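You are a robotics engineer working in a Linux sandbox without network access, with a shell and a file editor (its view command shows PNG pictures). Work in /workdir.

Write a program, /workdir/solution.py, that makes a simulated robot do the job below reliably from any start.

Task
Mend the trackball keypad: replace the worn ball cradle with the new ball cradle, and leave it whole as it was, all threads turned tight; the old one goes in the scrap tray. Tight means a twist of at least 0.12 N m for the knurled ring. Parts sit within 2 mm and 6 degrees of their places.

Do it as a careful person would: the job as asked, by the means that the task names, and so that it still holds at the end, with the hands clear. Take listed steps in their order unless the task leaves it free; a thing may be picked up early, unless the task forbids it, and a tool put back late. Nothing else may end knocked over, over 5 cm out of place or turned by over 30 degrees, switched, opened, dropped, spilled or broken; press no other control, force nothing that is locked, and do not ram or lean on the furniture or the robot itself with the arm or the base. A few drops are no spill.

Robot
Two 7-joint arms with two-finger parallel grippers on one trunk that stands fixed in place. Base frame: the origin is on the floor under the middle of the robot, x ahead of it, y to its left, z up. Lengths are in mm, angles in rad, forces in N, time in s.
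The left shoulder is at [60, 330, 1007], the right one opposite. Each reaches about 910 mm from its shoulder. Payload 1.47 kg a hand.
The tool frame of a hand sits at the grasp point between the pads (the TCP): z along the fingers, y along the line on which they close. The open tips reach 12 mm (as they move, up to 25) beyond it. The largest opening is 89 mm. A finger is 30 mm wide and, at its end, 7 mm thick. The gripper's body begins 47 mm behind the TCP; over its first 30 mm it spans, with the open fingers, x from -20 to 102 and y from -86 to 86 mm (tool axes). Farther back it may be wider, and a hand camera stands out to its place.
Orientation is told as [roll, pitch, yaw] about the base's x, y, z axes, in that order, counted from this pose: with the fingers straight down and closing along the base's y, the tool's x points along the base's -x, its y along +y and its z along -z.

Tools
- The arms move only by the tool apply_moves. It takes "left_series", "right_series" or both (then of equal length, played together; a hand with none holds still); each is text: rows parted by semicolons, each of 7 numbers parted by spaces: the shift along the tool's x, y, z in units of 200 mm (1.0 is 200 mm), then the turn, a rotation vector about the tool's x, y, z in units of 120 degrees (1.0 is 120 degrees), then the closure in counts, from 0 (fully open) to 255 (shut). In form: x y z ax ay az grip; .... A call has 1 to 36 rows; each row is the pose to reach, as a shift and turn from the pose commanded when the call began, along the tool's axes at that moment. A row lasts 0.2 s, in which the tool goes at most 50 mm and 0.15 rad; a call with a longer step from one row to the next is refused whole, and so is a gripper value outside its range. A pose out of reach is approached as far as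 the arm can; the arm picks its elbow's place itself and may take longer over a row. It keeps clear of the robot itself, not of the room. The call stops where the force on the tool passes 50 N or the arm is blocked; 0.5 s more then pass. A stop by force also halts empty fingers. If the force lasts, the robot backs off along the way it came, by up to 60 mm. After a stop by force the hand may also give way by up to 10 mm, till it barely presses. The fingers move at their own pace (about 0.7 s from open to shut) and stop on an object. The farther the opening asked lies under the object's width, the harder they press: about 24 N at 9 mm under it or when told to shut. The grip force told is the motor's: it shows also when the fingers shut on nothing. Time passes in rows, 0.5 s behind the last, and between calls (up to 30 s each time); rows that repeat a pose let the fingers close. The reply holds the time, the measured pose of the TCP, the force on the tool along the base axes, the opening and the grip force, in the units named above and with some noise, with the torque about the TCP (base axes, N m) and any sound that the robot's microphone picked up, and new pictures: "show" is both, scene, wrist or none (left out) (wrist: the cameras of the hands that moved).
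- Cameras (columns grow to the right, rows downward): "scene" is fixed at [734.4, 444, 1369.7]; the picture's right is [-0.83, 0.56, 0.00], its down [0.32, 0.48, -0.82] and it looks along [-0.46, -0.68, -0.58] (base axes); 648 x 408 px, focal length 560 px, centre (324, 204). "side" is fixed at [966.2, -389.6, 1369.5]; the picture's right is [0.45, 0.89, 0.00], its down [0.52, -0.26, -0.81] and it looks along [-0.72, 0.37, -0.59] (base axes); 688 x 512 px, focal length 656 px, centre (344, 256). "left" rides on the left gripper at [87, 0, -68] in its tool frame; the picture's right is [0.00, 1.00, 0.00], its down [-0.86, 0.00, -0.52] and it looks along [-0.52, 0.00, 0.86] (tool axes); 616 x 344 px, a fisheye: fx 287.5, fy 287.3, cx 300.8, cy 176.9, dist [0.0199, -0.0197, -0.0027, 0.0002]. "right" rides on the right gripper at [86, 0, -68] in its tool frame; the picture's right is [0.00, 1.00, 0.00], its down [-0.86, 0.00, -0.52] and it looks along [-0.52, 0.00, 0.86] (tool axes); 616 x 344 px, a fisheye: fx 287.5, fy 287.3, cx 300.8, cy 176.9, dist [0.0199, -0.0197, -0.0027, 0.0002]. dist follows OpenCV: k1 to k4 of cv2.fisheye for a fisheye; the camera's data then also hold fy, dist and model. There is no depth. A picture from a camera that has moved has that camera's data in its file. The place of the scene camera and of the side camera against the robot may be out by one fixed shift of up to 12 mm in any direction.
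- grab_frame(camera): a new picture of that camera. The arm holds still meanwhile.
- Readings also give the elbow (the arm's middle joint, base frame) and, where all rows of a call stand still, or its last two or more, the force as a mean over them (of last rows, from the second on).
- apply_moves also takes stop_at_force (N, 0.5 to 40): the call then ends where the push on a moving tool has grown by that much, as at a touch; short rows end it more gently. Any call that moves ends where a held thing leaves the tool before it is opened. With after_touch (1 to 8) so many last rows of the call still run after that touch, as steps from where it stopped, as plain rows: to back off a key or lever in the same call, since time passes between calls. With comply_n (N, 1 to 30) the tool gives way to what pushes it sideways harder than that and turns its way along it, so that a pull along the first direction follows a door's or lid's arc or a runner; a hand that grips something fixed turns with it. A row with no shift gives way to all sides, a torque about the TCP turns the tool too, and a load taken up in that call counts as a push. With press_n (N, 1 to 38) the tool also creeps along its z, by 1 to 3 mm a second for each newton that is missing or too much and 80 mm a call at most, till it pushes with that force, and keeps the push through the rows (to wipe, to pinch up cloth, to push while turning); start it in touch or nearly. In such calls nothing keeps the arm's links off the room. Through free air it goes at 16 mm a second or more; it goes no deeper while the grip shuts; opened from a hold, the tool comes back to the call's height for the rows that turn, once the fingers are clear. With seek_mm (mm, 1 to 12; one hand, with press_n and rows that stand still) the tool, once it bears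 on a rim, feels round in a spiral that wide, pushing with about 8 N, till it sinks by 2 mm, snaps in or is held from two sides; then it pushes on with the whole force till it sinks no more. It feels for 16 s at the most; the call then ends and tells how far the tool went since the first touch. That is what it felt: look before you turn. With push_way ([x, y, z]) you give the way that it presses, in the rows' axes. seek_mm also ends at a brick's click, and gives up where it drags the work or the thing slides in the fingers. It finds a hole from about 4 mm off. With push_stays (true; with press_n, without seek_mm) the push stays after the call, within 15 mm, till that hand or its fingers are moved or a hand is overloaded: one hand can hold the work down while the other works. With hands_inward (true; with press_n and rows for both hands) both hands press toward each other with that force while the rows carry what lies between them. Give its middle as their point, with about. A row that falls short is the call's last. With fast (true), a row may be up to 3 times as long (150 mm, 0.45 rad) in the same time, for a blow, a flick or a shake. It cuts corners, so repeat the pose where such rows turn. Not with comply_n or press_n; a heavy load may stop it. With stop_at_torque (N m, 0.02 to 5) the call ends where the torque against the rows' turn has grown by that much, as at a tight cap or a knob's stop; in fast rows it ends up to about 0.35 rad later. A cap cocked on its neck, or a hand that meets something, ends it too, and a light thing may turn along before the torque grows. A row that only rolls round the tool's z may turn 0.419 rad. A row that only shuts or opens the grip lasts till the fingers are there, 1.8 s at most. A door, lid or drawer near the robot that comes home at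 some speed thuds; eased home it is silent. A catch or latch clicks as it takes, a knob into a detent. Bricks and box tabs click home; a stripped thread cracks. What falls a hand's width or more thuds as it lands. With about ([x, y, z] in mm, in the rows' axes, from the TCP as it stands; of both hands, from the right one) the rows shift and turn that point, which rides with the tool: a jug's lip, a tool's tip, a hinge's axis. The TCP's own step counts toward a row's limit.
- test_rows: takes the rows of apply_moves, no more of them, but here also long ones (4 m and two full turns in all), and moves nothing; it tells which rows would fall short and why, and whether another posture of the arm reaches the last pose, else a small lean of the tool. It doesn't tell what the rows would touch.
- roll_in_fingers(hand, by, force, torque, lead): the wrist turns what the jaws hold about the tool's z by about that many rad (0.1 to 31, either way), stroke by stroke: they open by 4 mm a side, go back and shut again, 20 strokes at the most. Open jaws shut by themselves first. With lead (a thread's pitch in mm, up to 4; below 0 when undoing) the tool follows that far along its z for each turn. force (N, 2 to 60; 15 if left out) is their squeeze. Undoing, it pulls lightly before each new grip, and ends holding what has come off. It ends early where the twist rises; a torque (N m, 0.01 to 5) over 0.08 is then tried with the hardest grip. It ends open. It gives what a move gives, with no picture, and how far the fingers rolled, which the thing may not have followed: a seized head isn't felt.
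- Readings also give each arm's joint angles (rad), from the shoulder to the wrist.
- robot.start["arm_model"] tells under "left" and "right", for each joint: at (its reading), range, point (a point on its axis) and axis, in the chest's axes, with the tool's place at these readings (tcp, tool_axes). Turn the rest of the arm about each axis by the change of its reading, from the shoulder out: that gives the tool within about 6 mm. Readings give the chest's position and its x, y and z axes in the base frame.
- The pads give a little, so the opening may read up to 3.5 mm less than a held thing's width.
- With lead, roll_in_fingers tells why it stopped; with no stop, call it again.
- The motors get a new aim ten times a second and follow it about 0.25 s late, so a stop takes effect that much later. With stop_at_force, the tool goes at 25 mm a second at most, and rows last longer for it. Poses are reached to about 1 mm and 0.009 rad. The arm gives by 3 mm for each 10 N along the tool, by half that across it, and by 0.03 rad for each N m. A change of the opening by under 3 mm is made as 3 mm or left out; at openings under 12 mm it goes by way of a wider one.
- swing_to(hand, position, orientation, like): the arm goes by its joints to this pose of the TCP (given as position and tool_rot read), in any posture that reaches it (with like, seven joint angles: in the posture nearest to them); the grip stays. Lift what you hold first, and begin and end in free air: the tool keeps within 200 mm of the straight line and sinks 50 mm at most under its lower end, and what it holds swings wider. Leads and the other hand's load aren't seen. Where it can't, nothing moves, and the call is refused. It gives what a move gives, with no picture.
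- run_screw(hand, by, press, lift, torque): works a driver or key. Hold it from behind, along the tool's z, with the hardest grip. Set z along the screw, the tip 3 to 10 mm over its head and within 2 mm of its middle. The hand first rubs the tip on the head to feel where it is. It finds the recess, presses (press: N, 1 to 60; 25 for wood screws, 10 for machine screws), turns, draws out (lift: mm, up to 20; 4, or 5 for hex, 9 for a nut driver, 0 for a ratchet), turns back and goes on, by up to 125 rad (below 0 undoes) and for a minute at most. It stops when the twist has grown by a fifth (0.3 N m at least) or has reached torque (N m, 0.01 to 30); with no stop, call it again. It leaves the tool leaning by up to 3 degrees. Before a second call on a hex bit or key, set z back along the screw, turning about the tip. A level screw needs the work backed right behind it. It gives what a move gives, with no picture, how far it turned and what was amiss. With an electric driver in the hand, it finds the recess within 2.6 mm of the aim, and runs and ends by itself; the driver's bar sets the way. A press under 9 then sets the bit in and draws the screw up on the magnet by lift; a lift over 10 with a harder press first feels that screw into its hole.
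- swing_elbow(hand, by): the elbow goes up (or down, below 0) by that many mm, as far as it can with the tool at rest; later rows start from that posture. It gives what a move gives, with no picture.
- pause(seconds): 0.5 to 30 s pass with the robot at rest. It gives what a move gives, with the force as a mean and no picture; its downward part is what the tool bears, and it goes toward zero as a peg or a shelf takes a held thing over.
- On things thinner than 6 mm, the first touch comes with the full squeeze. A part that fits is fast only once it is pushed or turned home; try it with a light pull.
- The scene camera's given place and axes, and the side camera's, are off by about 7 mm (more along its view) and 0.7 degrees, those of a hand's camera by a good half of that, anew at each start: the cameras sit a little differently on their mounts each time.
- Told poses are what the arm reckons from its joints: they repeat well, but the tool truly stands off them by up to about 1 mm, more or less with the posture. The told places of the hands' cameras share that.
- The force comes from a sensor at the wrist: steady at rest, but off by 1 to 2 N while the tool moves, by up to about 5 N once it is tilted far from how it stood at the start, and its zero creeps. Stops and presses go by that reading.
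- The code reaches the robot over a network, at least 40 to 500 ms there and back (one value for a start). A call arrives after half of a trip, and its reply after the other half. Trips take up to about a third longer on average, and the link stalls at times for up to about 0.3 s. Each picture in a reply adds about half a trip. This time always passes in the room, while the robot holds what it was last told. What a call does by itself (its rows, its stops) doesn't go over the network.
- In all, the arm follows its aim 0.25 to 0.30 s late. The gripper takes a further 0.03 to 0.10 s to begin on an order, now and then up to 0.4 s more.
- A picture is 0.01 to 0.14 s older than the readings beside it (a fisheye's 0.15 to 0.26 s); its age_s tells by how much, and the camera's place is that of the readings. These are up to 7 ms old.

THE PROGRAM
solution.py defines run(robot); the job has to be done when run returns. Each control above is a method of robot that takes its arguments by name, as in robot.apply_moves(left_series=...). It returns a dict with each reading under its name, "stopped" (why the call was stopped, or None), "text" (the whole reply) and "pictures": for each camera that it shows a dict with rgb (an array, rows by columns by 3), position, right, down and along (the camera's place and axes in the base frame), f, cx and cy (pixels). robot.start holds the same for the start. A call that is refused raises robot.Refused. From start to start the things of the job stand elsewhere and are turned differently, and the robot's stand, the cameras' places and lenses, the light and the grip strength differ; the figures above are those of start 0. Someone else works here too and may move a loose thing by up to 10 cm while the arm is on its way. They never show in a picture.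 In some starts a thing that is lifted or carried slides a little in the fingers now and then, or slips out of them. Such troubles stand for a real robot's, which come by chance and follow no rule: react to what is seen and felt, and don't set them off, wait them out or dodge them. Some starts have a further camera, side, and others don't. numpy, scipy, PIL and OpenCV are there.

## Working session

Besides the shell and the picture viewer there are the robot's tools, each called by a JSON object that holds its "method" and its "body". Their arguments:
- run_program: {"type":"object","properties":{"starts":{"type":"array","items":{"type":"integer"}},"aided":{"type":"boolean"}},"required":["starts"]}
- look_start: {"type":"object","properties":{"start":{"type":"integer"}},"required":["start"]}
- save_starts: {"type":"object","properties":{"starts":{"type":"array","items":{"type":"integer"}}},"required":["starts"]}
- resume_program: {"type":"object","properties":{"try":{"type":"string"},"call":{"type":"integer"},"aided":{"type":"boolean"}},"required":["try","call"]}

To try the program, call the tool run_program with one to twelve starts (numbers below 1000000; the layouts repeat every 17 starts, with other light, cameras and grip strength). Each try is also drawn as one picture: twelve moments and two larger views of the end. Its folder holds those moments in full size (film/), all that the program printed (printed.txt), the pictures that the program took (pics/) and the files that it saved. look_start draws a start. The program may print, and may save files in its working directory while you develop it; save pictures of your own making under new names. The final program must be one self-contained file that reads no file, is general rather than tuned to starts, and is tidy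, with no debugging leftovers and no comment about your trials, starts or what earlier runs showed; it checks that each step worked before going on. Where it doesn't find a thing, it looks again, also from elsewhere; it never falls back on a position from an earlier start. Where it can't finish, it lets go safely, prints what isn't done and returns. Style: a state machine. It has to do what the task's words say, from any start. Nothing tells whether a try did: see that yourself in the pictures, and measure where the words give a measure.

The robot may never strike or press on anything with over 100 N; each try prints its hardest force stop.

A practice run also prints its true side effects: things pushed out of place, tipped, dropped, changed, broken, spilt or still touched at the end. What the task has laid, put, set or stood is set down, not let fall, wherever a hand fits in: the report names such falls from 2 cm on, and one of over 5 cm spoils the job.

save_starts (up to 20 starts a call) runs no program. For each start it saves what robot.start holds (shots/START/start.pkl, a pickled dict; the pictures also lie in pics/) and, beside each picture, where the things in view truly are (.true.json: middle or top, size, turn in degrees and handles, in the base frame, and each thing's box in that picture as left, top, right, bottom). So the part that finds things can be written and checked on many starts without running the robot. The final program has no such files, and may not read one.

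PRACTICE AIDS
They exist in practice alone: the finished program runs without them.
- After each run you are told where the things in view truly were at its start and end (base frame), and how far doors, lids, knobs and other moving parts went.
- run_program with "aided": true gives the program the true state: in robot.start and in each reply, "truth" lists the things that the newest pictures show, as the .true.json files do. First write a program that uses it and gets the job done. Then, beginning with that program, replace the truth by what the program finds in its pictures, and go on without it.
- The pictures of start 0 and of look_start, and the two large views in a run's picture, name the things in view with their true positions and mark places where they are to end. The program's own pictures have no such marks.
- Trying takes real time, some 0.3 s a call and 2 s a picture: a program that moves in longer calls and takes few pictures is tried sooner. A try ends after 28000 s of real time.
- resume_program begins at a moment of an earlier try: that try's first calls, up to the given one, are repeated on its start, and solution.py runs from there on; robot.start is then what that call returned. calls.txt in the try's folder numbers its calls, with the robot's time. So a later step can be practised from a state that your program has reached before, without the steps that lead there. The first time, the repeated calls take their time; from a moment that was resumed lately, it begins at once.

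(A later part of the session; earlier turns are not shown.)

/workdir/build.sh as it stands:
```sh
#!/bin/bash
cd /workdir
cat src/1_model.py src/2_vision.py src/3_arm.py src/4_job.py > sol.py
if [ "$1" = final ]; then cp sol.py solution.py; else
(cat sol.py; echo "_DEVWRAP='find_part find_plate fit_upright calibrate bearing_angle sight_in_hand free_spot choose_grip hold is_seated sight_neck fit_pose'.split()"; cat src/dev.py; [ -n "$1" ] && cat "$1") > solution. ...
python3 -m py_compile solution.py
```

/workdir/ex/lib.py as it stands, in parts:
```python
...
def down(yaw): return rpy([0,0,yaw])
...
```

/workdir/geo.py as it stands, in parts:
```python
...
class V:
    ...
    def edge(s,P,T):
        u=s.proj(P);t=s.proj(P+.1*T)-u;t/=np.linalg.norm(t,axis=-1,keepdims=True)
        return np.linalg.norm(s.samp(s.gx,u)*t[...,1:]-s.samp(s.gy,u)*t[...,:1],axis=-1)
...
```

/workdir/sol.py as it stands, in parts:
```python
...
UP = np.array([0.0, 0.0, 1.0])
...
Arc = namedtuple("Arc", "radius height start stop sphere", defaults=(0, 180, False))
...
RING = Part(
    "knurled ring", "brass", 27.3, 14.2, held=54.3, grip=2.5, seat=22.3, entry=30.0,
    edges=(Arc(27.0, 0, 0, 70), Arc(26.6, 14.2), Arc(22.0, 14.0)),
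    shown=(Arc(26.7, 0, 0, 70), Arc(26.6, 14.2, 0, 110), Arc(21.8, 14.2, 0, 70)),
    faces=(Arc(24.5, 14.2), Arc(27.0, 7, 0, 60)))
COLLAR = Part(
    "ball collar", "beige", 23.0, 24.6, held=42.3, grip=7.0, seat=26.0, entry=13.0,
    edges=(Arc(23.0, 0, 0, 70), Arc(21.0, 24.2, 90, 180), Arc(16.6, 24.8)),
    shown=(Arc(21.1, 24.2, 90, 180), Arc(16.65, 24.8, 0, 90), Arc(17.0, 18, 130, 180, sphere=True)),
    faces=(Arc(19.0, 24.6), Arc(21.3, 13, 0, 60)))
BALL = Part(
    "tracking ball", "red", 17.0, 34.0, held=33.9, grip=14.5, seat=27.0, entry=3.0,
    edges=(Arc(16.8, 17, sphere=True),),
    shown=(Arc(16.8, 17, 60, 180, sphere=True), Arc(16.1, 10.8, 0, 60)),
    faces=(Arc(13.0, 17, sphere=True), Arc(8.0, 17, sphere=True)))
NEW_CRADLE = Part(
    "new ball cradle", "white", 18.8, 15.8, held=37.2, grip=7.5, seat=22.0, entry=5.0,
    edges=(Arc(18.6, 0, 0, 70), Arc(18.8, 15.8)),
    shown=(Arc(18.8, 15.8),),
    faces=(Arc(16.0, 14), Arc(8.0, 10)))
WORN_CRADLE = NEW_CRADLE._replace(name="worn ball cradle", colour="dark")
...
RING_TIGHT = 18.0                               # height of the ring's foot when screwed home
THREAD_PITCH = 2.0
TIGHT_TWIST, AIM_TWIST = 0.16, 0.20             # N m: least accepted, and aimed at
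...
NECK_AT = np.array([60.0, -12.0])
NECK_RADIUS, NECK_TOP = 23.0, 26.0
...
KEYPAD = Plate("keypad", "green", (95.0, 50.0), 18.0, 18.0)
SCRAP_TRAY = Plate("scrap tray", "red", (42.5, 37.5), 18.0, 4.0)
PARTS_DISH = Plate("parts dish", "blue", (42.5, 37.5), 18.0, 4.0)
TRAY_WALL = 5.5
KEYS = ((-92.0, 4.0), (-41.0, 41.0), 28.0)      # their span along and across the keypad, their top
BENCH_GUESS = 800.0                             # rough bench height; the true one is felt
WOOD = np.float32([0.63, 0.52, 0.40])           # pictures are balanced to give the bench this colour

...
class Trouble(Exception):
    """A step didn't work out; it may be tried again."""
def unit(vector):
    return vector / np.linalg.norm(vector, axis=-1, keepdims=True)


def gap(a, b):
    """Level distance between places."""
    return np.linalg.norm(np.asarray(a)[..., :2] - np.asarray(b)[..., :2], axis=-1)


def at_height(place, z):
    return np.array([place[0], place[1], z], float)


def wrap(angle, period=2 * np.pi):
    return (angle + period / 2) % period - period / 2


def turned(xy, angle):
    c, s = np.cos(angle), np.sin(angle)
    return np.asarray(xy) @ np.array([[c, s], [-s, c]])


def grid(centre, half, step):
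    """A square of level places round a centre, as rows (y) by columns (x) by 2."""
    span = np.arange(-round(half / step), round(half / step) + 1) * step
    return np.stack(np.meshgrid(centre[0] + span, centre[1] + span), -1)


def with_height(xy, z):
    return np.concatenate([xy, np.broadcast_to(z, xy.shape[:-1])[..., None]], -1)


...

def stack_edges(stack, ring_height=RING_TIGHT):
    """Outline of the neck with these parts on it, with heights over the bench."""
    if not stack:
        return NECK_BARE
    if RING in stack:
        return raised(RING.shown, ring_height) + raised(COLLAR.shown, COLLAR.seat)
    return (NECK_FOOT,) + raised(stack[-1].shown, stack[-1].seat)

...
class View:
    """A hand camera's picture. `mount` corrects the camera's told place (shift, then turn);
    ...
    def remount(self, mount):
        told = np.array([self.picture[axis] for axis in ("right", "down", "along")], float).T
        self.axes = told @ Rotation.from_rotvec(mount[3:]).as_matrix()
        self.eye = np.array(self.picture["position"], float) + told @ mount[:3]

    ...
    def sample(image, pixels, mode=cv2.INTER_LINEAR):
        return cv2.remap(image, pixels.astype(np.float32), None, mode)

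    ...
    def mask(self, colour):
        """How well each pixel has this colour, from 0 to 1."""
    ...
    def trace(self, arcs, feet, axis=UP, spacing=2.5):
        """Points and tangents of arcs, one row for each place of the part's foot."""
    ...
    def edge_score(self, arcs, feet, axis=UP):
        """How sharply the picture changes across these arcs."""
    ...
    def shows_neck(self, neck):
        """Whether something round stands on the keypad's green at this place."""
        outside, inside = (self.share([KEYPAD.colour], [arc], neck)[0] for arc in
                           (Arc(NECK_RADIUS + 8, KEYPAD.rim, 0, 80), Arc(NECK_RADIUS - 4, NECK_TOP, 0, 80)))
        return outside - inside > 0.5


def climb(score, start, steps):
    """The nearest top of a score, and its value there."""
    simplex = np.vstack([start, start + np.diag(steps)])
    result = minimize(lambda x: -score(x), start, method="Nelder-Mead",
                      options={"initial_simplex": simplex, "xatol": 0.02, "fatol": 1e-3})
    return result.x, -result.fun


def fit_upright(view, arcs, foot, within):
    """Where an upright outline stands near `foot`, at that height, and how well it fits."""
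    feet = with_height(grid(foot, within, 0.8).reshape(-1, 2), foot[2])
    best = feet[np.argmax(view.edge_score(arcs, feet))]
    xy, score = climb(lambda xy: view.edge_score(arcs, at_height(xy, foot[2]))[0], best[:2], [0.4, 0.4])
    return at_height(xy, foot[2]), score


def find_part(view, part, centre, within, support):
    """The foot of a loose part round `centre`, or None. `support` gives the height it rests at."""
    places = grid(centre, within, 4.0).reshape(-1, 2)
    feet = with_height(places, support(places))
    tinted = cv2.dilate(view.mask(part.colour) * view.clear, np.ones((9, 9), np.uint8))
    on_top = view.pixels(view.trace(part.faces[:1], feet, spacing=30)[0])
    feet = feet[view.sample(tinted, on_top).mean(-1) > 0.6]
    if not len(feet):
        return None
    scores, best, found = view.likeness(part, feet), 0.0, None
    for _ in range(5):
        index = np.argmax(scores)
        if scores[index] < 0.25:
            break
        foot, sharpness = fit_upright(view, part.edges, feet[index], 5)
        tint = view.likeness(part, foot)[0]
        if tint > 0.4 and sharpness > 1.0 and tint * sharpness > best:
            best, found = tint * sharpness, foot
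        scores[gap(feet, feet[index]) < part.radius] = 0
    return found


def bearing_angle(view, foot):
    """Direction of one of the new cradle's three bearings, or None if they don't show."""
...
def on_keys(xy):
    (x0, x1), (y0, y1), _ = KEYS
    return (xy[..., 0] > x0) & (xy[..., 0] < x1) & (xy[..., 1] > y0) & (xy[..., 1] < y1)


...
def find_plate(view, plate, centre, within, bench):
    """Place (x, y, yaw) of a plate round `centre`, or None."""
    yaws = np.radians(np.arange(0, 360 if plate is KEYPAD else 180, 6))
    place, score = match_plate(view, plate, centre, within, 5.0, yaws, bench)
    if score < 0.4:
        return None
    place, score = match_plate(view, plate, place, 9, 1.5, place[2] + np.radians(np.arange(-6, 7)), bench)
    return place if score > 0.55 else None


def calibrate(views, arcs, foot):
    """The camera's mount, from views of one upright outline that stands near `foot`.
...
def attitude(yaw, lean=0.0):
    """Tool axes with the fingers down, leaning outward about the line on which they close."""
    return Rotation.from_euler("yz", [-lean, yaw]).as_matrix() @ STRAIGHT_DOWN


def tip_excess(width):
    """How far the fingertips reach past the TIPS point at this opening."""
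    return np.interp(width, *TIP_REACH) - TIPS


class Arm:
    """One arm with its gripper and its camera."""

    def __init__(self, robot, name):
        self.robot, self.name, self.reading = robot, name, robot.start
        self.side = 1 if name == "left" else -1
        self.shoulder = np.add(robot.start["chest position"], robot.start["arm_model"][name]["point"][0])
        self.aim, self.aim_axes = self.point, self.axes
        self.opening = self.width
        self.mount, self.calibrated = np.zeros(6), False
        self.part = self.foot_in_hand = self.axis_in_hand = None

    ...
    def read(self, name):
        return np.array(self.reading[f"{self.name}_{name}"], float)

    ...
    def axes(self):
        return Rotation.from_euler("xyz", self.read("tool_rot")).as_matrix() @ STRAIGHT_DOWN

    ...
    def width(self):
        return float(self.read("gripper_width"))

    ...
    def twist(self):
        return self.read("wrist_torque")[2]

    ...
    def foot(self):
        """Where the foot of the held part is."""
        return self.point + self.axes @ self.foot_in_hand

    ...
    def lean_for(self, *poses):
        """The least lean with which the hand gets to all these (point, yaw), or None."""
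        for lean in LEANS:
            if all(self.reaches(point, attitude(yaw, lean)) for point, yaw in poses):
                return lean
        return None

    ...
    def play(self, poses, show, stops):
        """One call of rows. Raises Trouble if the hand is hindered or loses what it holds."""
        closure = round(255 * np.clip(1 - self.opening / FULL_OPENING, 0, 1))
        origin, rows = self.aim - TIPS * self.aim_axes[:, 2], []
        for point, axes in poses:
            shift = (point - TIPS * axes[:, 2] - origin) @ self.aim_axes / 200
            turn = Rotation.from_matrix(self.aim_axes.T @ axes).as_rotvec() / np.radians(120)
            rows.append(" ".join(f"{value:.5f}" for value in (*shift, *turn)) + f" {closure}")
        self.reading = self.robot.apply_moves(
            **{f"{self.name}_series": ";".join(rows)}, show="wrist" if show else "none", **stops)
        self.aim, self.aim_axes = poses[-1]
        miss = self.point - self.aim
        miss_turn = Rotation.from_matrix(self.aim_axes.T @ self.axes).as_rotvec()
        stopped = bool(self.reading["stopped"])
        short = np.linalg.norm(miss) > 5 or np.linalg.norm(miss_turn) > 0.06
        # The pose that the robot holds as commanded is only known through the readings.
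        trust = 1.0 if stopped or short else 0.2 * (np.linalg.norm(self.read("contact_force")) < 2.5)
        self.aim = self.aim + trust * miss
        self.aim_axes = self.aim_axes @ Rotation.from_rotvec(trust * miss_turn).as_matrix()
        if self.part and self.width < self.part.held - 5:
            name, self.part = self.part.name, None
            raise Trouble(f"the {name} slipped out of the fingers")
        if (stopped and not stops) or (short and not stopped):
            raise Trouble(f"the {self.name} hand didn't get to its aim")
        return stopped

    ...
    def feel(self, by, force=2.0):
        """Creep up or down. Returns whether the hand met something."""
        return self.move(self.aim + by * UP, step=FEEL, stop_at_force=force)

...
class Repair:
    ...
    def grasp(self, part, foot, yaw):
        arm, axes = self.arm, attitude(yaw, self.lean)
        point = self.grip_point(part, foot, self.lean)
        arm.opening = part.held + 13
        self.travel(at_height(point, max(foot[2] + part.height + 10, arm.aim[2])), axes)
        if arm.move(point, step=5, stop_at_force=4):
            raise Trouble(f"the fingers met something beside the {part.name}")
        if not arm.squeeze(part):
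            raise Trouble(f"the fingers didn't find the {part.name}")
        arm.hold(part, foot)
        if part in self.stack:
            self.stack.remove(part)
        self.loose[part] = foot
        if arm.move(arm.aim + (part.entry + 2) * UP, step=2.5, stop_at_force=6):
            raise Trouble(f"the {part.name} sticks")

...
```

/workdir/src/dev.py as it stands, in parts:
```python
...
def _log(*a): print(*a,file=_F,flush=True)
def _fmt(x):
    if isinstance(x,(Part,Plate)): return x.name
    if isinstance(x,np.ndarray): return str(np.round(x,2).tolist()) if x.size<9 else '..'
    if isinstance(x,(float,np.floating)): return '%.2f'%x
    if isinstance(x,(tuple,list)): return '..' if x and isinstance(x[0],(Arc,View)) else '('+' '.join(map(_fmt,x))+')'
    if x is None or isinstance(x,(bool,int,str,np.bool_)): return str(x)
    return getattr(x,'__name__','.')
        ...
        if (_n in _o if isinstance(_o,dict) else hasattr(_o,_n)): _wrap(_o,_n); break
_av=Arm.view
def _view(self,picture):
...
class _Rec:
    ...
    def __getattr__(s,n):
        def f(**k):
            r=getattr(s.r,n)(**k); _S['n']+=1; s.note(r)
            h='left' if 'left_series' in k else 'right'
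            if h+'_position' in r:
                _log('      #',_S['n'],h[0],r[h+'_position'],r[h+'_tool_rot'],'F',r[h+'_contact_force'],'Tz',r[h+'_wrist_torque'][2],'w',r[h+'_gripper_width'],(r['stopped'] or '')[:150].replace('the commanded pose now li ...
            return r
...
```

View /workdir/v/a.png

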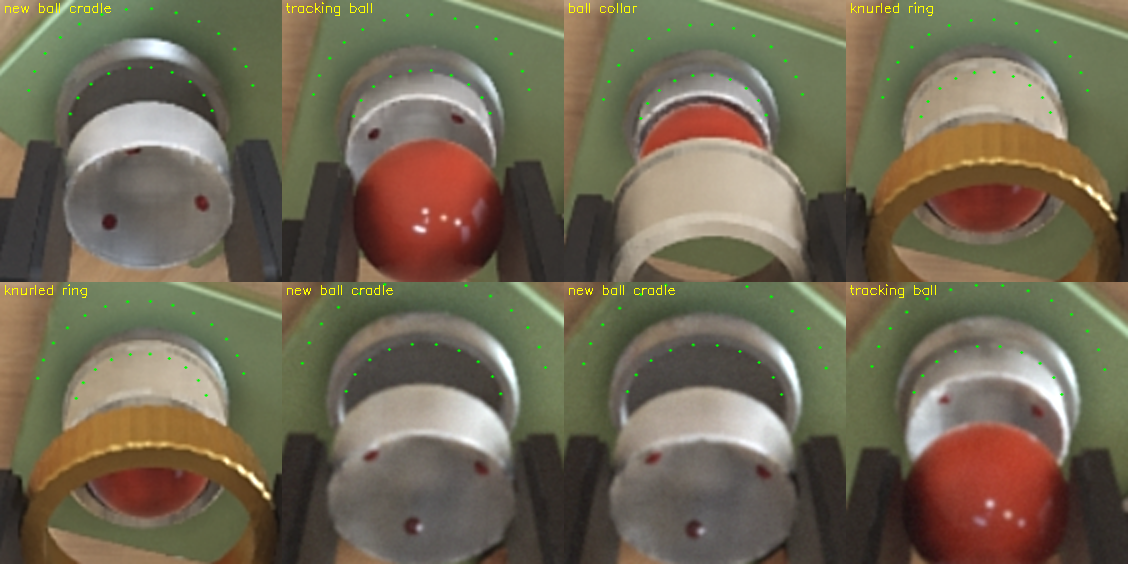

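```bash
cd /workdir && cp -r src src_old_ctx2 && python3 - <<'E'
import re
p='src/2_vision.py';s=open(p).read()
s=s.replace("return outside - inside > 0.5","return outside - inside > 0.7")
s=s.replace("if tint > 0.4 and sharpness > 1.0 and tint * sharpness > best:","if tint > 0.55 and sharpness > 1.45 and tint * sharpness > best:")
s=s.replace("return place if score > 0.55 else None","return place if score > 0.45 else None")
s=s.replace('''def find_part(view''','''def fit_stack(view, stack, neck):
    """The neck's axis near `neck`, the height of the ring if it is on it, and how well they fit."""
    heights = np.arange(RING_TIGHT, RING.seat + 1, 0.5) if RING in stack else [RING_TIGHT]
    fits = [(*fit_upright(view, stack_edges(stack, height), neck, 10), height) for height in heights]
    neck, sharpness, height = max(fits, key=lambda fit: fit[1])
    return neck, height, sharpness


def find_part(view''')
open(p,'w').write(s)
p='src/1_model.py';s=open(p).read()
s=s.replace("def stack_edges(stack, ring_height=RING_TIGHT):","def stack_edges(stack, ring_height):")
open(p,'w').write(s)
E
cat > src/3_arm.py <<'E'
# ---------------------------------------------------------------------------------------------
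# Moving
# ---------------------------------------------------------------------------------------------

STRAIGHT_DOWN = np.diag([-1.0, 1.0, -1.0])
TIPS = 23.0                 # poses are those of the point between the fingertips, so far past the TCP
TIP_REACH = ([0, 20, 34, 42, 48, 55, 60, 70, 89], [24.4, 25.2, 24.8, 24, 23, 22.1, 21.1, 18.9, 12.3])
FULL_OPENING = 89.0
WRIST_BEHIND, WRIST_ASIDE, WRIST_REACH = 270.0, 76.0, 638.0
GIVE = 0.15                 # mm that the hand gives for each newton across it
LEANS = np.radians([0, 3, 6, 9, 12, 15])
SWING = (0.25, 1.55)        # how far the hand may turn inward from the line shoulder - hand
FEEL = 0.7                  # mm a row where a touch is expected
MAX_ROWS = 36


def attitude(yaw, lean=0.0):
    """Tool axes with the fingers down, leaning outward about the line on which they close."""
    return Rotation.from_euler("yz", [-lean, yaw]).as_matrix() @ STRAIGHT_DOWN


def turn_between(first, second):
    """The rotation vector from one set of axes to another, in the first one's terms."""
    return Rotation.from_matrix(first.T @ second).as_rotvec()


def tip_excess(width):
    """How far the fingertips reach past the TIPS point at this opening."""
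    return np.interp(width, *TIP_REACH) - TIPS


class Arm:
    """One arm with its gripper and its camera."""

    def __init__(self, robot, name):
        self.robot, self.name, self.reading = robot, name, robot.start
        self.side = 1 if name == "left" else -1
        self.shoulder = np.add(robot.start["chest position"], robot.start["arm_model"][name]["point"][0])
        self.aim, self.aim_axes = self.point, self.axes     # the commanded pose, which rows start from
        self.opening = self.width
        self.mount, self.calibrated = np.zeros(6), False
        self.part = self.foot_in_hand = self.axis_in_hand = None

    # Readings

    def read(self, name):
        return np.array(self.reading[f"{self.name}_{name}"], float)

    @property
    def axes(self):
        return Rotation.from_euler("xyz", self.read("tool_rot")).as_matrix() @ STRAIGHT_DOWN

    @property
    def point(self):
        return self.read("position") + TIPS * self.axes[:, 2]

    @property
    def width(self):
        return float(self.read("gripper_width"))

    @property
    def force(self):
        return self.read("contact_force")

    @property
    def twist(self):
        return self.read("wrist_torque")[2]

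    @property
    def foot(self):
        """Where the foot of the held part is."""
        return self.point + self.axes @ self.foot_in_hand

    def miss(self, pose):
        """How far the hand is from a pose, with a turn of 0.01 rad counted as a millimetre."""
        return np.linalg.norm(np.r_[self.point - pose[0], 100 * turn_between(pose[1], self.axes)])

    # Reach

    def yaw_at(self, place, swing=SWING[0]):
        return np.arctan2(*(np.asarray(place)[:2] - self.shoulder[:2])[::-1]) + self.side * swing

    def reaches(self, points, axes):
        wrist = points - WRIST_BEHIND * axes[:, 2] - self.shoulder
        along = wrist @ axes[:, 2]
        aside = np.sqrt(np.sum(wrist ** 2, axis=-1) - along ** 2) - WRIST_ASIDE
        return np.hypot(along, aside) <= WRIST_REACH

    def lean_for(self, *poses):
        """The least lean with which the hand gets to all these (point, yaw), or None."""
        for lean in LEANS:
            if all(self.reaches(point, attitude(yaw, lean)) for point, yaw in poses):
                return lean
        return None

    # Motion

    def move(self, points, axes=None, step=40.0, turn_step=0.13, settle=0, show=False, **stops):
        """Go through points while turning to these axes. Returns whether one of the stops ended
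        the way. Raises Trouble if the hand is hindered otherwise, or loses what it holds."""
        corners, first_axes = np.vstack([self.aim, points]), self.aim_axes
        way = np.r_[0, np.cumsum(np.linalg.norm(np.diff(corners, axis=0), axis=1) + 1e-6)]
        turn = turn_between(first_axes, first_axes if axes is None else axes)

        def pose_at(share):
            return (np.array([np.interp(share * way[-1], way, line) for line in corners.T]),
                    first_axes @ Rotation.from_rotvec(share * turn).as_matrix())

        count = int(np.ceil(max(way[-1] / step, np.linalg.norm(turn) / turn_step)))
        poses = [pose_at(min(row / count, 1)) for row in range(1, count + settle + 1)]
        stopped = False
        while poses and not stopped:
            stopped = self.play(poses[:MAX_ROWS], show and len(poses) <= MAX_ROWS, stops)
            poses = poses[MAX_ROWS:]
        if stopped:
            self.aim, self.aim_axes = min(map(pose_at, np.linspace(0, 1, 10 * count + 1)), key=self.miss)
        astray = self.miss((self.aim, self.aim_axes)) > 8
        if astray or (way[-1] > 25 and not stopped):
            self.adopt_reading(1.0 if astray else 0.2)
        if self.part and self.width < self.part.held - 5:
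            name, self.part = self.part.name, None
            raise Trouble(f"the {name} slipped out of the fingers")
        if astray or (stopped and not stops):
            raise Trouble(f"the {self.name} hand didn't get to its aim")
        return stopped

    def play(self, poses, show, stops):
        """One call of rows. Returns whether it was stopped."""
        closure = round(255 * np.clip(1 - self.opening / FULL_OPENING, 0, 1))
        origin, rows = self.aim - TIPS * self.aim_axes[:, 2], []
        for point, axes in poses:
            shift = (point - TIPS * axes[:, 2] - origin) @ self.aim_axes / 200
            turn = turn_between(self.aim_axes, axes) / np.radians(120)
            rows.append(" ".join(f"{value:.5f}" for value in (*shift, *turn)) + f" {closure}")
        self.reading = self.robot.apply_moves(
            **{f"{self.name}_series": ";".join(rows)}, show="wrist" if show else "none", **stops)
        self.aim, self.aim_axes = poses[-1]
        return bool(self.reading["stopped"])

    def adopt_reading(self, share):
        """The commanded pose is only known through the readings: draw it toward them."""
        turn = share * turn_between(self.aim_axes, self.axes)
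        self.aim = self.aim + share * (self.point - self.aim)
        self.aim_axes = self.aim_axes @ Rotation.from_rotvec(turn).as_matrix()

    def feel(self, by, force=2.0):
        """Creep up or down. Returns whether the hand met something."""
        return self.move(self.aim + by * UP, step=FEEL, stop_at_force=force)

    def set_opening(self, width):
        self.opening = min(width, FULL_OPENING)
        self.move(self.aim, settle=1)

    def squeeze(self, part):
        self.set_opening(part.held - 10)
        if abs(self.width - part.held) > 2.5:
            raise Trouble(f"the fingers didn't find the {part.name}")

    def hold(self, part, foot):
        """Note that the shut fingers hold this upright part, which they have centred between them."""
        self.part, self.axis_in_hand = part, UP @ self.axes
        self.foot_in_hand = (foot - self.point) @ self.axes * [1, 0, 1]

    def release(self):
        self.part = None
        self.set_opening(self.width + 10)

    # Pictures

    def look(self, points=None, axes=None, step=40.0):
        self.move(self.aim if points is None else points, axes, step, settle=2, show=True)
        return self.view(self.reading["pictures"][self.name])

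    def view(self, picture):
        half, reach = self.width / 2, tip_excess(self.width) + 3
        finger = [(x, y, z) for x in (-18, 18) for y, z in
                  ((half - 3, reach), (half + 11, reach), (half - 3, -40), (half + 32, -36), (95, -75), (0, -95))]
        screens = [self.point + (np.array(finger) * [1, side, 1]) @ self.axes.T for side in (1, -1)]
        view = View(picture, self.mount, screens)
        if self.part:
            hull = [Arc(self.part.radius + 4, height) for height in (0, self.part.height)]
            screens.append(view.trace(hull, self.foot, self.axes @ self.axis_in_hand)[0][0])
        return view

    def sight_in_hand(self, view):
        """Measure how the held part sits, as this camera sees it. Returns by how much it has tilted."""
        part, axes, point = self.part, self.axes, self.point
        middle = self.foot_in_hand + self.axis_in_hand * part.height / 2

        def placed(shifts, pitch):
            axis = Rotation.from_rotvec([0, np.radians(pitch), 0]).apply(self.axis_in_hand)
            return middle + shifts - axis * part.height / 2, axis

        def score(shifts, pitch):
            feet, axis = placed(shifts, pitch)
            return view.edge_score(part.edges, point + feet @ axes.T, axes @ axis)

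        level, _ = climb(lambda xy: score(np.r_[xy, 0], 0)[0], np.zeros(2), [0.5, 0.5])
        shifts = np.insert(grid((0, 0), 12, 1.0).reshape(-1, 2), 1, level[1], axis=1)
        pitches = [0.0] if part is BALL else np.arange(-30.0, 31, 5)
        scores = [score(shifts, pitch) * (1 - 0.005 * abs(pitch) - 0.01 * np.linalg.norm(shifts, axis=1))
                  for pitch in pitches]
        row, column = np.unravel_index(np.argmax(scores), np.shape(scores))
        free, best = climb(lambda x: score(x[:3], x[3] * (part is not BALL))[0],
                           np.r_[shifts[column], pitches[row]], [0.5, 0.5, 0.5, 1.5])
        slid = abs(level[0]) > 1.5 or best > 1.06 * score(np.r_[level, 0], 0)[0]
        shift, pitch = (free[:3], free[3] * (part is not BALL)) if slid else (np.r_[level, 0], 0.0)
        self.foot_in_hand, self.axis_in_hand = placed(shift, pitch)
        return np.radians(pitch)


E
cat > src/4_job.py <<'E'
# ---------------------------------------------------------------------------------------------
# The job
# ---------------------------------------------------------------------------------------------

ASIDE, NECK = "a free spot on the bench", "the keypad's neck"
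STEPS = ((RING, ASIDE), (COLLAR, ASIDE), (BALL, PARTS_DISH), (WORN_CRADLE, SCRAP_TRAY),
         (NEW_CRADLE, NECK), (BALL, NECK), (COLLAR, NECK), (RING, NECK))
TRIES = 8                   # for each step

# Heights over the bench
CARRY = 42.0                # of a carried part's foot, at the least
TRAVEL = 76.0               # of empty fingertips
OVERVIEW = 210.0
PARKED = 300.0

# Offsets from the aim that are tried in turn when a part catches on a rim
PROBES = [np.zeros(3)] * 2 + [radius * np.array([np.cos(angle), np.sin(angle), 0])
                              for radius in (0.9, 1.7) for angle in np.radians([0, 180, 60, 240, 120, 300])]

MAP_STEP = 4.0
MAP = grid((600, 0), 700, MAP_STEP)[:, 80:-90]      # the places on the map of the bare bench


class Repair:
    """The state machine. Each state is a method that returns the next one."""

    def __init__(self, robot):
        self.robot = robot
        self.arms = [Arm(robot, "right"), Arm(robot, "left")]
        self.arm = self.arms[0]
        self.steps, self.failures = list(STEPS), 0
        self.surveyed = self.tight = False
        # What is known of the bench
        self.bench = BENCH_GUESS
        self.bare = np.zeros(MAP.shape[:2], bool)
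        self.plates = {}                                # plate: (x, y, yaw)
        self.loose = {}                                 # part: where its foot was last known
        self.neck = None                                # the neck's axis, at the bench's height
        self.stack = [WORN_CRADLE, BALL, COLLAR, RING]  # what is on the neck
        self.ring_height = RING_TIGHT
        # The carry under way
        self.goal = self.place_yaw = self.lean = None

    def run(self):
        state = self.survey
        while state:
            try:
                state = state()
            except (Trouble, self.robot.Refused) as trouble:
                print(f"{state.__name__}: {trouble}")
                self.failures += 1
                if state == self.give_up:
                    return
                state = self.recover if self.failures <= TRIES + 2 else self.give_up

    # States

    def survey(self):
        """Find all that the job needs, and feel the height of the bench."""
        self.park(self.arms[self.arm is self.arms[0]])
        for plate in (KEYPAD, SCRAP_TRAY, PARTS_DISH):
            self.search_plate(plate)
        self.search_part(NEW_CRADLE)
        self.switch_to(self.best_arm(self.neck))
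        arm = self.arm
        spot = self.free_spot(self.neck, [arm])
        arm.opening = 48.0
        self.travel(spot + TRAVEL * UP, attitude(arm.yaw_at(spot)))
        if arm.move(spot + 10 * UP, step=5, stop_at_force=3):
            arm.move(arm.aim + 4 * UP)
        if not arm.feel(-50):
            raise Trouble("the bench wasn't felt")
        self.bench = self.neck[2] = arm.point[2] - tip_excess(arm.width)
        self.surveyed = True
        return self.plan

    def plan(self):
        """Choose what comes next."""
        if self.failures >= TRIES:
            return self.give_up
        if not self.surveyed:
            return self.survey
        if not self.steps:
            return self.inspect if self.tight else self.tighten
        return self.unscrew if self.steps[0][0] is RING and RING in self.stack else self.fetch

    def unscrew(self):
        """Undo the ring stroke by stroke, till a light pull shows that it is free, and lift it off."""
        self.use(self.best_arm(self.neck))
        self.overview(self.neck)
        low, high = self.take_ring_station()
        arm, self.goal = self.arm, ASIDE
        to_go = (RING.seat - self.ring_height) * 2 * np.pi / THREAD_PITCH + 1.5
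        self.regrip_ring(low)
        if self.stroke(low, low + 0.4, turn_step=0.04, stop_at_torque=0.45):
            raise Trouble("the ring doesn't come loose")
        while to_go > -16:
            unloaded = self.regrip_ring(low)[0]
            if self.stroke(low, high, stop_at_torque=0.15):
                raise Trouble("the ring turns stiffly")
            to_go -= high - low
            if to_go < 0:
                arm.hold(RING, self.neck + RING.seat * UP)
                if not arm.feel(4, force=3.5) and unloaded - arm.force[2] < 2.2:
                    self.lift_off(RING.entry - 2)
                    return self.set_down
                arm.release()
        raise Trouble("the ring doesn't come off")

    def fetch(self):
        """Look at the part and at where it is to go, then take it."""
        part, self.goal = self.steps[0]
        source = self.neck if part in self.stack else self.loose[part]
        target = source if self.goal is ASIDE else self.neck if self.goal is NECK else self.plates[self.goal]
        arm = self.best_arm(source, target)
        if arm is None:
            arm, target, self.goal = self.best_arm(source), source, ASIDE
        self.use(arm)
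        if self.goal is ASIDE:
            self.overview(source)
        foot, view = self.sight_part(part)
        swing, place_swing, self.lean = self.choose_grip(part, foot, view, target)
        self.place_yaw = arm.yaw_at(target, place_swing)
        if self.goal is NECK:
            self.sight_neck(place_swing)
        if self.goal is NECK or swing != SWING[0]:
            planned, foot = foot, self.sight_part(part, swing)[0]
            if gap(foot, planned) > 8 or gap(self.neck, target) > 8 and self.goal is NECK:
                raise Trouble("a thing has been moved")
        self.grasp(part, foot, arm.yaw_at(foot, swing))
        return self.insert if self.goal is NECK else self.set_down

    def set_down(self):
        """Carry the held part to a free spot or to its tray, and set it down by touch."""
        arm, part = self.arm, self.arm.part
        if self.goal is ASIDE:
            target = self.free_spot(arm.foot, [arm] if self.steps[0][1] is ASIDE or self.failures else self.arms)
            self.bare[gap(MAP, target) < 25] = False
            self.place_yaw = arm.yaw_at(target)
            view = self.carry(target)
        else:
            target, view = self.carry_to_tray(self.goal)
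        arm.sight_in_hand(view)
        arm.mount[0] -= np.clip(0.7 * arm.foot_in_hand[1], -1, 1)   # the part truly is midway between the fingers
        self.lower(target)
        return self.verify

    def insert(self):
        """Carry the held part to the neck and feel it into its seat."""
        arm, part = self.arm, self.arm.part
        seat = self.neck + part.seat * UP
        view = self.carry(seat)
        if not view.shows_neck(self.neck):
            raise Trouble("the keypad has been moved")
        if abs(arm.sight_in_hand(view)) > np.radians(4):
            raise Trouble(f"the {part.name} has tilted in the fingers")
        hand, height = seat - arm.aim_axes @ arm.foot_in_hand, part.entry + 2
        if arm.move([at_height(hand, arm.aim[2]), hand + height * UP], step=3, stop_at_force=3):
            raise Trouble(f"the {part.name} met something over its seat")
        probes = list(PROBES)
        while probes:
            arm.move(hand + probes[0] + height * UP, step=1)
            if not arm.feel(-height - 3):
                raise Trouble(f"the seat of the {part.name} wasn't felt")
            left = arm.foot[2] - seat[2]
            if left < 1.6:
                arm.release()
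                self.stack.append(part)
                return self.verify
            if left > height - 3.5:
                probes.pop(0)
            height = left + 2
            arm.move(arm.aim + 2 * UP, step=1)
        raise Trouble(f"the {part.name} doesn't go into its seat")

    def verify(self):
        """See that the part has ended where it was put."""
        part, goal = self.steps[0]
        if self.goal is NECK:
            seat = self.neck + part.seat * UP
            view = self.travel(at_height(self.arm.aim, self.bench + TRAVEL), self.arm.aim_axes, look=True)
            foot, sharpness = fit_upright(view, part.shown, seat, 6)
            if sharpness < 1.2 or gap(foot, seat) > 2.0:
                raise Trouble(f"the {part.name} doesn't sit right")
        else:
            foot, view = self.sight_part(part)
            if self.goal is not ASIDE and not self.is_in(self.goal, foot, view):
                raise Trouble(f"the {part.name} isn't in the {self.goal.name}")
        if self.goal is goal:
            self.steps.pop(0)
            self.failures = 0
        return self.plan

    def tighten(self):
        """Run the ring down its thread, then creep on till the wrist reads the twist aimed at."""
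        self.use(self.best_arm(self.neck))
        low, high = self.take_ring_station()
        arm = self.arm
        for _ in range(20):
            self.regrip_ring(high)
            if self.stroke(high, low, turn_step=0.1, stop_at_torque=0.1):
                break
        else:
            raise Trouble("the ring doesn't get tight")
        rest, twists = self.regrip_ring(high)[1], [0.0]
        for yaw in np.arange(high - 0.03, high - 0.8, -0.03):
            arm.move(arm.aim, attitude(yaw, self.lean))
            twists.append(arm.twist - rest)
            if min(twists[-2:]) >= AIM_TWIST or twists[-1] > 1.5 * AIM_TWIST:
                break
        arm.release()
        if twists[-1] < TIGHT_TWIST:
            raise Trouble("the ring doesn't hold its twist")
        self.sight_neck()
        if self.ring_height > RING_TIGHT + 1.6:
            self.steps = [(RING, ASIDE), (RING, NECK)]
            raise Trouble("the ring is tight before it is down")
        print(f"The ring is tight at {twists[-1]:.2f} N m.")
        self.tight, self.failures = True, 0
        return self.plan

    def inspect(self):
        """See that the worn cradle is still in the scrap tray, and take the hands away."""
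        self.use(self.best_arm(self.loose[WORN_CRADLE]))
        if not self.is_in(SCRAP_TRAY, *self.sight_part(WORN_CRADLE)):
            self.steps.append((WORN_CRADLE, SCRAP_TRAY))
            return self.plan
        self.park(self.arm)
        print("The keypad is mended, and the worn cradle is in the scrap tray.")
        return None

    def recover(self):
        """Get back to an empty, raised hand. A held part is laid aside, to be taken afresh."""
        arm = self.arm
        if arm.part:
            self.goal = PARTS_DISH if arm.part is BALL else ASIDE
            return self.set_down
        if arm.opening < arm.width - 3:
            arm.release()
        for part, _ in self.steps[:1]:
            if part not in self.stack:
                self.loose.setdefault(part, at_height(arm.point, self.bench))
        self.rise(arm)
        return self.plan

    def give_up(self):
        """Tell what isn't done, let go on whatever is under the hand, and take it away."""
        for part, goal in self.steps:
            print(f"Not done: the {part.name} to {getattr(goal, 'name', goal)}.")
        print("Not done: the last look at the scrap tray." if self.tight else "Not done: tightening the ring.")
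        if self.arm.part:
            self.arm.move(at_height(self.arm.aim, self.bench), step=2, stop_at_force=2)
        self.arm.release()
        self.park(self.arm)
        return None

    # What is known of the bench

    def note_plate(self, plate, place):
        if place is not None:
            self.plates[plate] = place
            if plate is KEYPAD:
                self.neck = at_height(place[:2] + turned(NECK_AT, place[2]), self.bench)
        return place is not None

    def on_plate(self, plate, places):
        """Places in a plate's own axes, and how far they are beyond its edge."""
        place = self.plates[plate]
        own = turned(places[..., :2] - place[:2], -place[2])
        return own, np.max(np.abs(own) - plate.half, axis=-1)

    def support(self, places):
        """Height of the bench, tray or keypad at these places."""
        heights = np.zeros(places.shape[:-1])
        for plate in self.plates:
            own, beyond = self.on_plate(plate, places)
            heights[beyond < 0] = plate.rim
            heights[beyond < -TRAY_WALL] = plate.floor
            if plate is KEYPAD:
                heights[on_keys(own)] = KEYS[2]
        return self.bench + heights

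    def tops(self, places):
        """Height of all that is known to stand at these places."""
        heights = self.support(places)
        stack_top = max([NECK_TOP] + [part.seat + part.height for part in self.stack])
        heights[gap(places, self.neck) < NECK_RADIUS] = self.bench + stack_top
        for part, foot in self.loose.items():
            heights[gap(places, foot) < part.radius] = foot[2] + part.height
        return heights

    def is_in(self, tray, foot, view):
        self.note_plate(tray, find_plate(view, tray, foot, 60, self.bench))
        return self.on_plate(tray, foot)[1] < -15

    def free_spot(self, near, arms):
        """The nearest bare spot that has room for a part and the fingers, and that these arms reach.
        It lies in line with the keypad and the trays: off the bench's edge and off what stands behind."""
        places = with_height(MAP, self.bench)
        room = cv2.distanceTransform(np.pad(np.uint8(self.bare), 1), cv2.DIST_L2, 5)[1:-1, 1:-1] * MAP_STEP
        depths = [place[0] for place in (self.neck, *self.plates.values())]
        good = (room > 42) & (MAP[..., 0] > min(depths) - 10) & (MAP[..., 0] < max(depths) + 10)
        for arm in arms:
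            good &= arm.reaches(places + (TRAVEL + 10) * UP, STRAIGHT_DOWN)
        for foot in (self.neck, *self.loose.values()):
            good &= gap(places, foot) > 95
        if not good.any():
            raise Trouble("there is no free spot on the bench")
        cost = np.where(good, gap(places, near) + 6 * np.maximum(62 - room, 0), np.inf)
        return places[np.unravel_index(np.argmin(cost), cost.shape)]

    # Choosing arms and grips

    def best_arm(self, *places):
        """The arm that works best at all these places, or None if no arm reaches them all."""
        costs = {}
        for arm in self.arms:
            lean = arm.lean_for(*[(at_height(place, self.bench + TRAVEL + 5), arm.yaw_at(place, 0.5))
                                  for place in places])
            if lean is not None:
                costs[arm] = lean + 0.12 * (arm is not self.arms[0]) + 0.05 * (arm is not self.arm)
        if not costs and len(places) == 1:
            raise Trouble("a thing lies out of reach")
        return min(costs, key=costs.get, default=None)

    def switch_to(self, arm):
        if arm is not self.arm:
            self.park(self.arm)
            self.arm = arm

    def use(self, arm):
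        """Go on with this arm, its camera calibrated and the other arm out of its way."""
        self.switch_to(arm)
        if not arm.calibrated:
            self.calibrate_camera()

    def choose_grip(self, part, foot, view, target):
        """Swing at the grasp, swing at the target and lean, so that the fingers have room at both
        and the new cradle's bearings end as the worn one's were."""
        arm, choices = self.arm, []
        bearings = bearing_angle(view, foot) if part is NEW_CRADLE and self.goal is NECK else None
        swings = np.arange(SWING[0], SWING[1] + 0.01, 0.05)
        place_yaws = arm.yaw_at(target, swings)
        for swing in swings:
            yaw, place_costs = arm.yaw_at(foot, swing), swings.copy()
            if bearings is not None:
                place_costs += 20 * np.abs(wrap(bearings + place_yaws - yaw - self.plates[KEYPAD][2], 2 * np.pi / 3))
            if self.goal in self.plates:
                place_costs += 3 * np.abs(wrap(place_yaws + np.pi / 2 - self.plates[self.goal][2], np.pi))
            best = np.argmin(place_costs)
            lean = arm.lean_for((at_height(foot, self.bench + TRAVEL), yaw),
                                (at_height(target, self.bench + TRAVEL), place_yaws[best]))
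            if lean is not None:
                cost = swing + place_costs[best] + 4 * lean + 0.5 * self.crowding(part, foot, yaw, view)
                choices.append((cost, swing, swings[best], lean))
        if not choices:
            raise Trouble(f"no grip on the {part.name} reaches its goal")
        return min(choices)[1:]

    def crowding(self, part, foot, yaw, view):
        """How much stands where the open fingers come down round a part."""
        if part in self.stack:
            return 0.0
        pads = np.array([(x, side * (part.radius + y)) for x in (-16, 0, 16) for y in (3, 9, 16) for side in (-1, 1)])
        places = foot[:2] + turned(pads, yaw)
        crowding = np.sum(self.tops(places) > foot[2] + part.grip - 1.5)
        if foot[2] < self.bench + 2:
            pixels = view.pixels(with_height(places, self.bench)[None])
            crowding += 0.2 * np.sum(view.sample((1 - view.mask("wood")) * view.clear, pixels))
        return crowding

    # Looking

    def close_up(self, place, height=TRAVEL, swing=SWING[0]):
        """A view from over a place, or from as near to that as the arm reaches."""
        arm, point = self.arm, at_height(place, self.bench + height)
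        inward, yaw = unit(at_height(arm.shoulder - point, 0)), arm.yaw_at(point, swing)
        while arm.lean_for((point, yaw)) is None:
            point = point + 10 * inward
        if not arm.part:
            arm.opening = max(arm.opening, 66.0)
        return self.travel(point, attitude(yaw, arm.lean_for((point, yaw))), look=True)

    def overview(self, place, short_by=70):
        """A view from high up, on the robot's side of a place. It renews the map of the bare bench."""
        depth = place[0] if self.neck is None else min(place[0], self.neck[0])
        view = self.close_up((max(depth - short_by, 330), place[1]), OVERVIEW)
        pixels = view.pixels(with_height(MAP, self.bench))
        seen = (view.sample(view.clear, pixels) > 0.99) & (gap(MAP, view.eye) < 400)
        self.bare[seen] = view.sample(view.mask("wood"), pixels)[seen] > 0.4
        return view

    def sweep(self, around):
        """Overviews of more and more of the bench, starting at a place."""
        for short_by in (70, -20):
            for shift in (0, 150, -150, 320, -320):
                place = np.array([around[0], np.clip(around[1] + shift, -520, 520)])
                if self.arm.side * place[1] < -250 and not self.arm.part:
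                    self.switch_to(self.arms[self.arm is self.arms[0]])
                if self.arm.side * place[1] >= -250:
                    yield self.overview(place, short_by)

    def search_plate(self, plate):
        for view in self.sweep(self.plates.get(plate, self.plates.get(KEYPAD, (450, -50)))):
            place = find_plate(view, plate, view.eye + [200, 0, 0], 240, self.bench)
            if self.note_plate(plate, place):
                return
        raise Trouble(f"the {plate.name} isn't to be seen")

    def search_part(self, part):
        for view in self.sweep(self.loose.get(part, self.neck)):
            foot = find_part(view, part, view.eye + [130, 0, 0], 200, self.support)
            if foot is not None:
                self.loose[part] = foot
                return
        raise Trouble(f"the {part.name} isn't to be seen")

    def sight_keypad(self, swing=SWING[0]):
        """A close view of the neck, taken again if the keypad isn't where it was."""
        for _ in range(4):
            expected = self.neck
            view = self.close_up(expected, swing=swing)
            if not self.note_plate(KEYPAD, find_plate(view, KEYPAD, self.plates[KEYPAD], 120, self.bench)):
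                self.search_plate(KEYPAD)
            elif gap(self.neck, expected) < 20:
                return view
        raise Trouble("the keypad isn't where it was seen")

    def sight_neck(self, swing=SWING[0]):
        """Measure the neck's axis by what stands on it. Returns the view."""
        view = self.sight_keypad(swing)
        neck, self.ring_height, sharpness = fit_stack(view, self.stack, self.neck)
        if sharpness < 1.2:
            raise Trouble("the neck doesn't look as it should")
        self.plates[KEYPAD][:2] += (neck - self.neck)[:2]
        self.neck = neck
        return view

    def sight_part(self, part, swing=SWING[0]):
        """The part's foot, measured from close over it, and that view."""
        if part in self.stack:
            view = self.sight_neck(swing)
            return self.neck + part.seat * UP, view
        for _ in range(4):
            expected = self.loose[part]
            view = self.close_up(expected, max(expected[2] - self.bench + part.height + 22, 50), swing)
            foot = find_part(view, part, expected, 130, self.support)
            if foot is None:
                self.search_part(part)
            else:
                self.loose[part] = foot
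                if gap(foot, expected) < 8:
                    return foot, view
        raise Trouble(f"the {part.name} isn't where it was seen")

    def calibrate_camera(self):
        """Find the camera's true mount from views of the neck with the hand turned and shifted."""
        self.sight_keypad()
        stations = (((0, 0), TRAVEL, SWING[0]), ((0, 0), TRAVEL, 0.9), ((0, 0), TRAVEL, SWING[1]),
                    ((-30, 0), 170, SWING[1]), ((-30, 60), 170, SWING[0]), ((-30, -60), 170, SWING[0]),
                    ((0, 0), TRAVEL + 25, SWING[0]))
        views = [self.close_up(self.neck[:2] + shift, height, swing) for shift, height, swing in stations]
        mount, neck, misfit = calibrate(views, stack_edges(self.stack, self.ring_height), self.neck)
        if misfit > 2.0:
            raise Trouble("the views of the keypad don't agree")
        self.arm.mount, self.arm.calibrated, self.neck = mount, True, neck

    # Handling

    def rise(self, arm):
        if arm.aim[2] < self.bench + TRAVEL - 3:
            arm.move(at_height(arm.aim, self.bench + TRAVEL), step=15)

    def travel(self, point, axes, look=False):
        """Take the hand to a pose, up and over what stands on the bench."""
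        arm = self.arm
        if gap(arm.aim, point) > 8 or np.abs(axes - arm.aim_axes).max() > 0.1:
            self.rise(arm)
        floor = self.bench + TRAVEL
        points = [at_height(arm.aim, max(arm.aim[2], min(point[2], floor))),
                  at_height(point, max(point[2], min(arm.aim[2], floor))), point]
        if self.neck is not None and point[0] > self.neck[0] + 50 and gap(arm.aim, point) > 20:
            # Tall things may stand behind the keypad, so the hand goes there slowly and by touch.
            arm.move(np.array([self.neck[0], point[1], max(arm.aim[2], floor)]), axes)
            if arm.move([at_height(point, floor), point], step=5, stop_at_force=3.5):
                arm.move(arm.aim - [60, 0, 0], step=10)
                raise Trouble("the hand met something behind the keypad")
            points = point
        return arm.look(points, axes) if look else arm.move(points, axes)

    def park(self, arm):
        self.rise(arm)
        point = np.array([310.0, arm.side * 470.0, self.bench + PARKED])
        over = np.array([min(arm.aim[0] - 60, 420), 0.7 * arm.aim[1] + 0.3 * point[1],
                         max(arm.aim[2], self.bench + OVERVIEW)])
        if gap(arm.aim, point) > 20:
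            arm.move([over, point], attitude(arm.yaw_at(point)))

    def grip_point(self, part, foot):
        """Where the hand goes to hold a part, with the fingers' lowest corner clear of its support."""
        return foot + (part.grip + tip_excess(part.held) + 12 * np.sin(self.lean)) * UP

    def reach_down(self, part, foot, yaw):
        """Bring the open fingers down round a part."""
        arm, point = self.arm, self.grip_point(part, foot)
        arm.opening = part.held + 13
        self.travel(at_height(point, max(self.tops(foot[None])[0] + 10, arm.aim[2])), attitude(yaw, self.lean))
        if arm.move(point, step=4, stop_at_force=3):
            raise Trouble(f"the fingers met something beside the {part.name}")

    def grasp(self, part, foot, yaw):
        self.reach_down(part, foot, yaw)
        self.arm.squeeze(part)
        self.arm.hold(part, foot)
        self.lift_off(part.entry + 2 if part in self.stack else 5)

    def lift_off(self, by):
        """Draw the held part straight up out of its place, and leave it there if it sticks."""
        arm, part = self.arm, self.arm.part
        if arm.move(arm.aim + by * UP, step=2, stop_at_force=7):
            arm.release()
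            raise Trouble(f"the {part.name} sticks")
        if part in self.stack:
            self.stack.remove(part)
        self.loose.pop(part, None)

    def carry_height(self, place):
        """A height for a carried part's foot at which it and the fingers clear all that is known."""
        return max(self.bench + CARRY, self.tops(grid(place, 78, 6)).max() + 6)

    def carry(self, target):
        """Carry the held part low over the bench to above a target. Returns the view from there."""
        arm, start, axes = self.arm, self.arm.foot, attitude(self.place_yaw, self.lean)
        arm.move(arm.aim + max(self.carry_height(start) - start[2], 0) * UP, step=5)
        line = np.linspace(start, target, int(gap(start, target) / 10) + 2)
        feet = np.array([at_height(place, self.carry_height(place)) for place in line])
        return arm.look(feet - axes @ arm.foot_in_hand, axes, step=12)

    def carry_to_tray(self, tray):
        """Carry the held part to over a tray's middle, wherever that is now. Returns it and the view."""
        for _ in range(4):
            expected = self.plates[tray]
            view = self.carry(at_height(expected, self.bench))
            if not self.note_plate(tray, find_plate(view, tray, expected, 130, self.bench)):
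                self.search_plate(tray)
            elif gap(self.plates[tray], expected) < 15:
                return at_height(self.plates[tray], self.bench + tray.floor), view
        raise Trouble(f"the {tray.name} isn't where it was seen")

    def lower(self, target):
        """Set the held part down by touch."""
        arm, part = self.arm, self.arm.part
        hand = target - arm.aim_axes @ arm.foot_in_hand
        arm.move(at_height(hand, arm.aim[2]), step=10)
        touched = arm.move(hand + 6 * UP, step=3, stop_at_force=3) or arm.feel(-16)
        if not touched or arm.foot[2] > target[2] + 11:
            raise Trouble(f"the {part.name} doesn't come down as it should")
        self.loose[part] = at_height(arm.foot, target[2])
        arm.release()

    # Turning the ring

    def take_ring_station(self):
        """Measure the neck and bring the open fingers down round the ring. Returns their span of yaw."""
        arm = self.arm
        self.sight_neck()
        span = sorted(arm.yaw_at(self.neck, swing) for swing in SWING)
        self.lean = arm.lean_for(*[(self.neck + TRAVEL * UP, yaw) for yaw in span])
        if self.lean is None:
            raise Trouble("the ring lies out of reach")
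        self.reach_down(RING, self.neck + RING.seat * UP, arm.yaw_at(self.neck))
        return span

    def regrip_ring(self, yaw):
        """Take the ring afresh at this yaw. Returns the upward force and the twist read while open."""
        arm = self.arm
        if arm.opening < RING.held:
            arm.release()
        arm.move(self.grip_point(RING, self.neck + RING.seat * UP), attitude(yaw, self.lean))
        unloaded = arm.force[2], arm.twist
        arm.squeeze(RING)
        self.feel_neck()
        return unloaded

    def stroke(self, first, last, **manner):
        """Turn the gripped ring from one yaw to another, following its thread. Returns whether it stalled."""
        arm = self.arm
        point = at_height(self.neck, arm.aim[2] + (last - first) * THREAD_PITCH / (2 * np.pi))
        stalled = arm.move(point, attitude(last, self.lean), **manner)
        self.feel_neck()
        return stalled

    def feel_neck(self):
        """Correct the neck's place by the shut fingers, which have its axis midway between them."""
        arm = self.arm
        across = at_height(arm.axes[:, 1], 0)
        self.neck = self.neck + across * (across @ (arm.point + GIVE * arm.force - self.neck))


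def run(robot):
    Repair(robot).run()
E
sed -i "s/_DEVWRAP='[^']*'/_DEVWRAP='find_part find_plate fit_stack calibrate bearing_angle sight_in_hand free_spot choose_grip hold'/" build.sh
python3 - <<'E'
p='/workdir/src/dev.py';s=open(p).read()
s=s.replace("_av=Arm.view","""_fn=Repair.feel_neck
def _feel(self): _fn(self); _log('   neck',_fmt(self.neck))
Repair.feel_neck=_feel
_sih=Arm.sight_in_hand
def _sight(self,view):
    a=self.foot_in_hand.copy(); r=_sih(self,view); _log('   INHAND',self.part.name,_fmt(self.foot_in_hand-a),'pitch',round(np.degrees(r),1)); return r
Arm.sight_in_hand=_sight
_av=Arm.view""")
s=s.replace("(r['stopped'] or '')[:150].replace('the commanded pose now lies','|').split('|')[0]","(r['stopped'] or '').replace('the force on the tool changed by as much as was asked','F').replace(' (right hand)','').replace('; the commanded pose now lies','|').split('|')[0][:200]")
open(p,'w').write(s)
E
./build.sh && python3 -c "
import sol;print(sol.MAP.shape,sol.MAP[0,0],sol.MAP[-1,-1])"
```

```text
(351, 181, 2) [ 220. -700.] [940. 700.]
```

```bash
cd /workdir && python3 - <<'E'
p='src/4_job.py';s=open(p).read()
s=s.replace("""        if arm.part:
            self.goal = PARTS_DISH if""","""        if arm.part and arm.part not in self.stack:
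            self.goal = PARTS_DISH if""")
open(p,'w').write(s)
E
./build.sh
```

```text
(no output)
```

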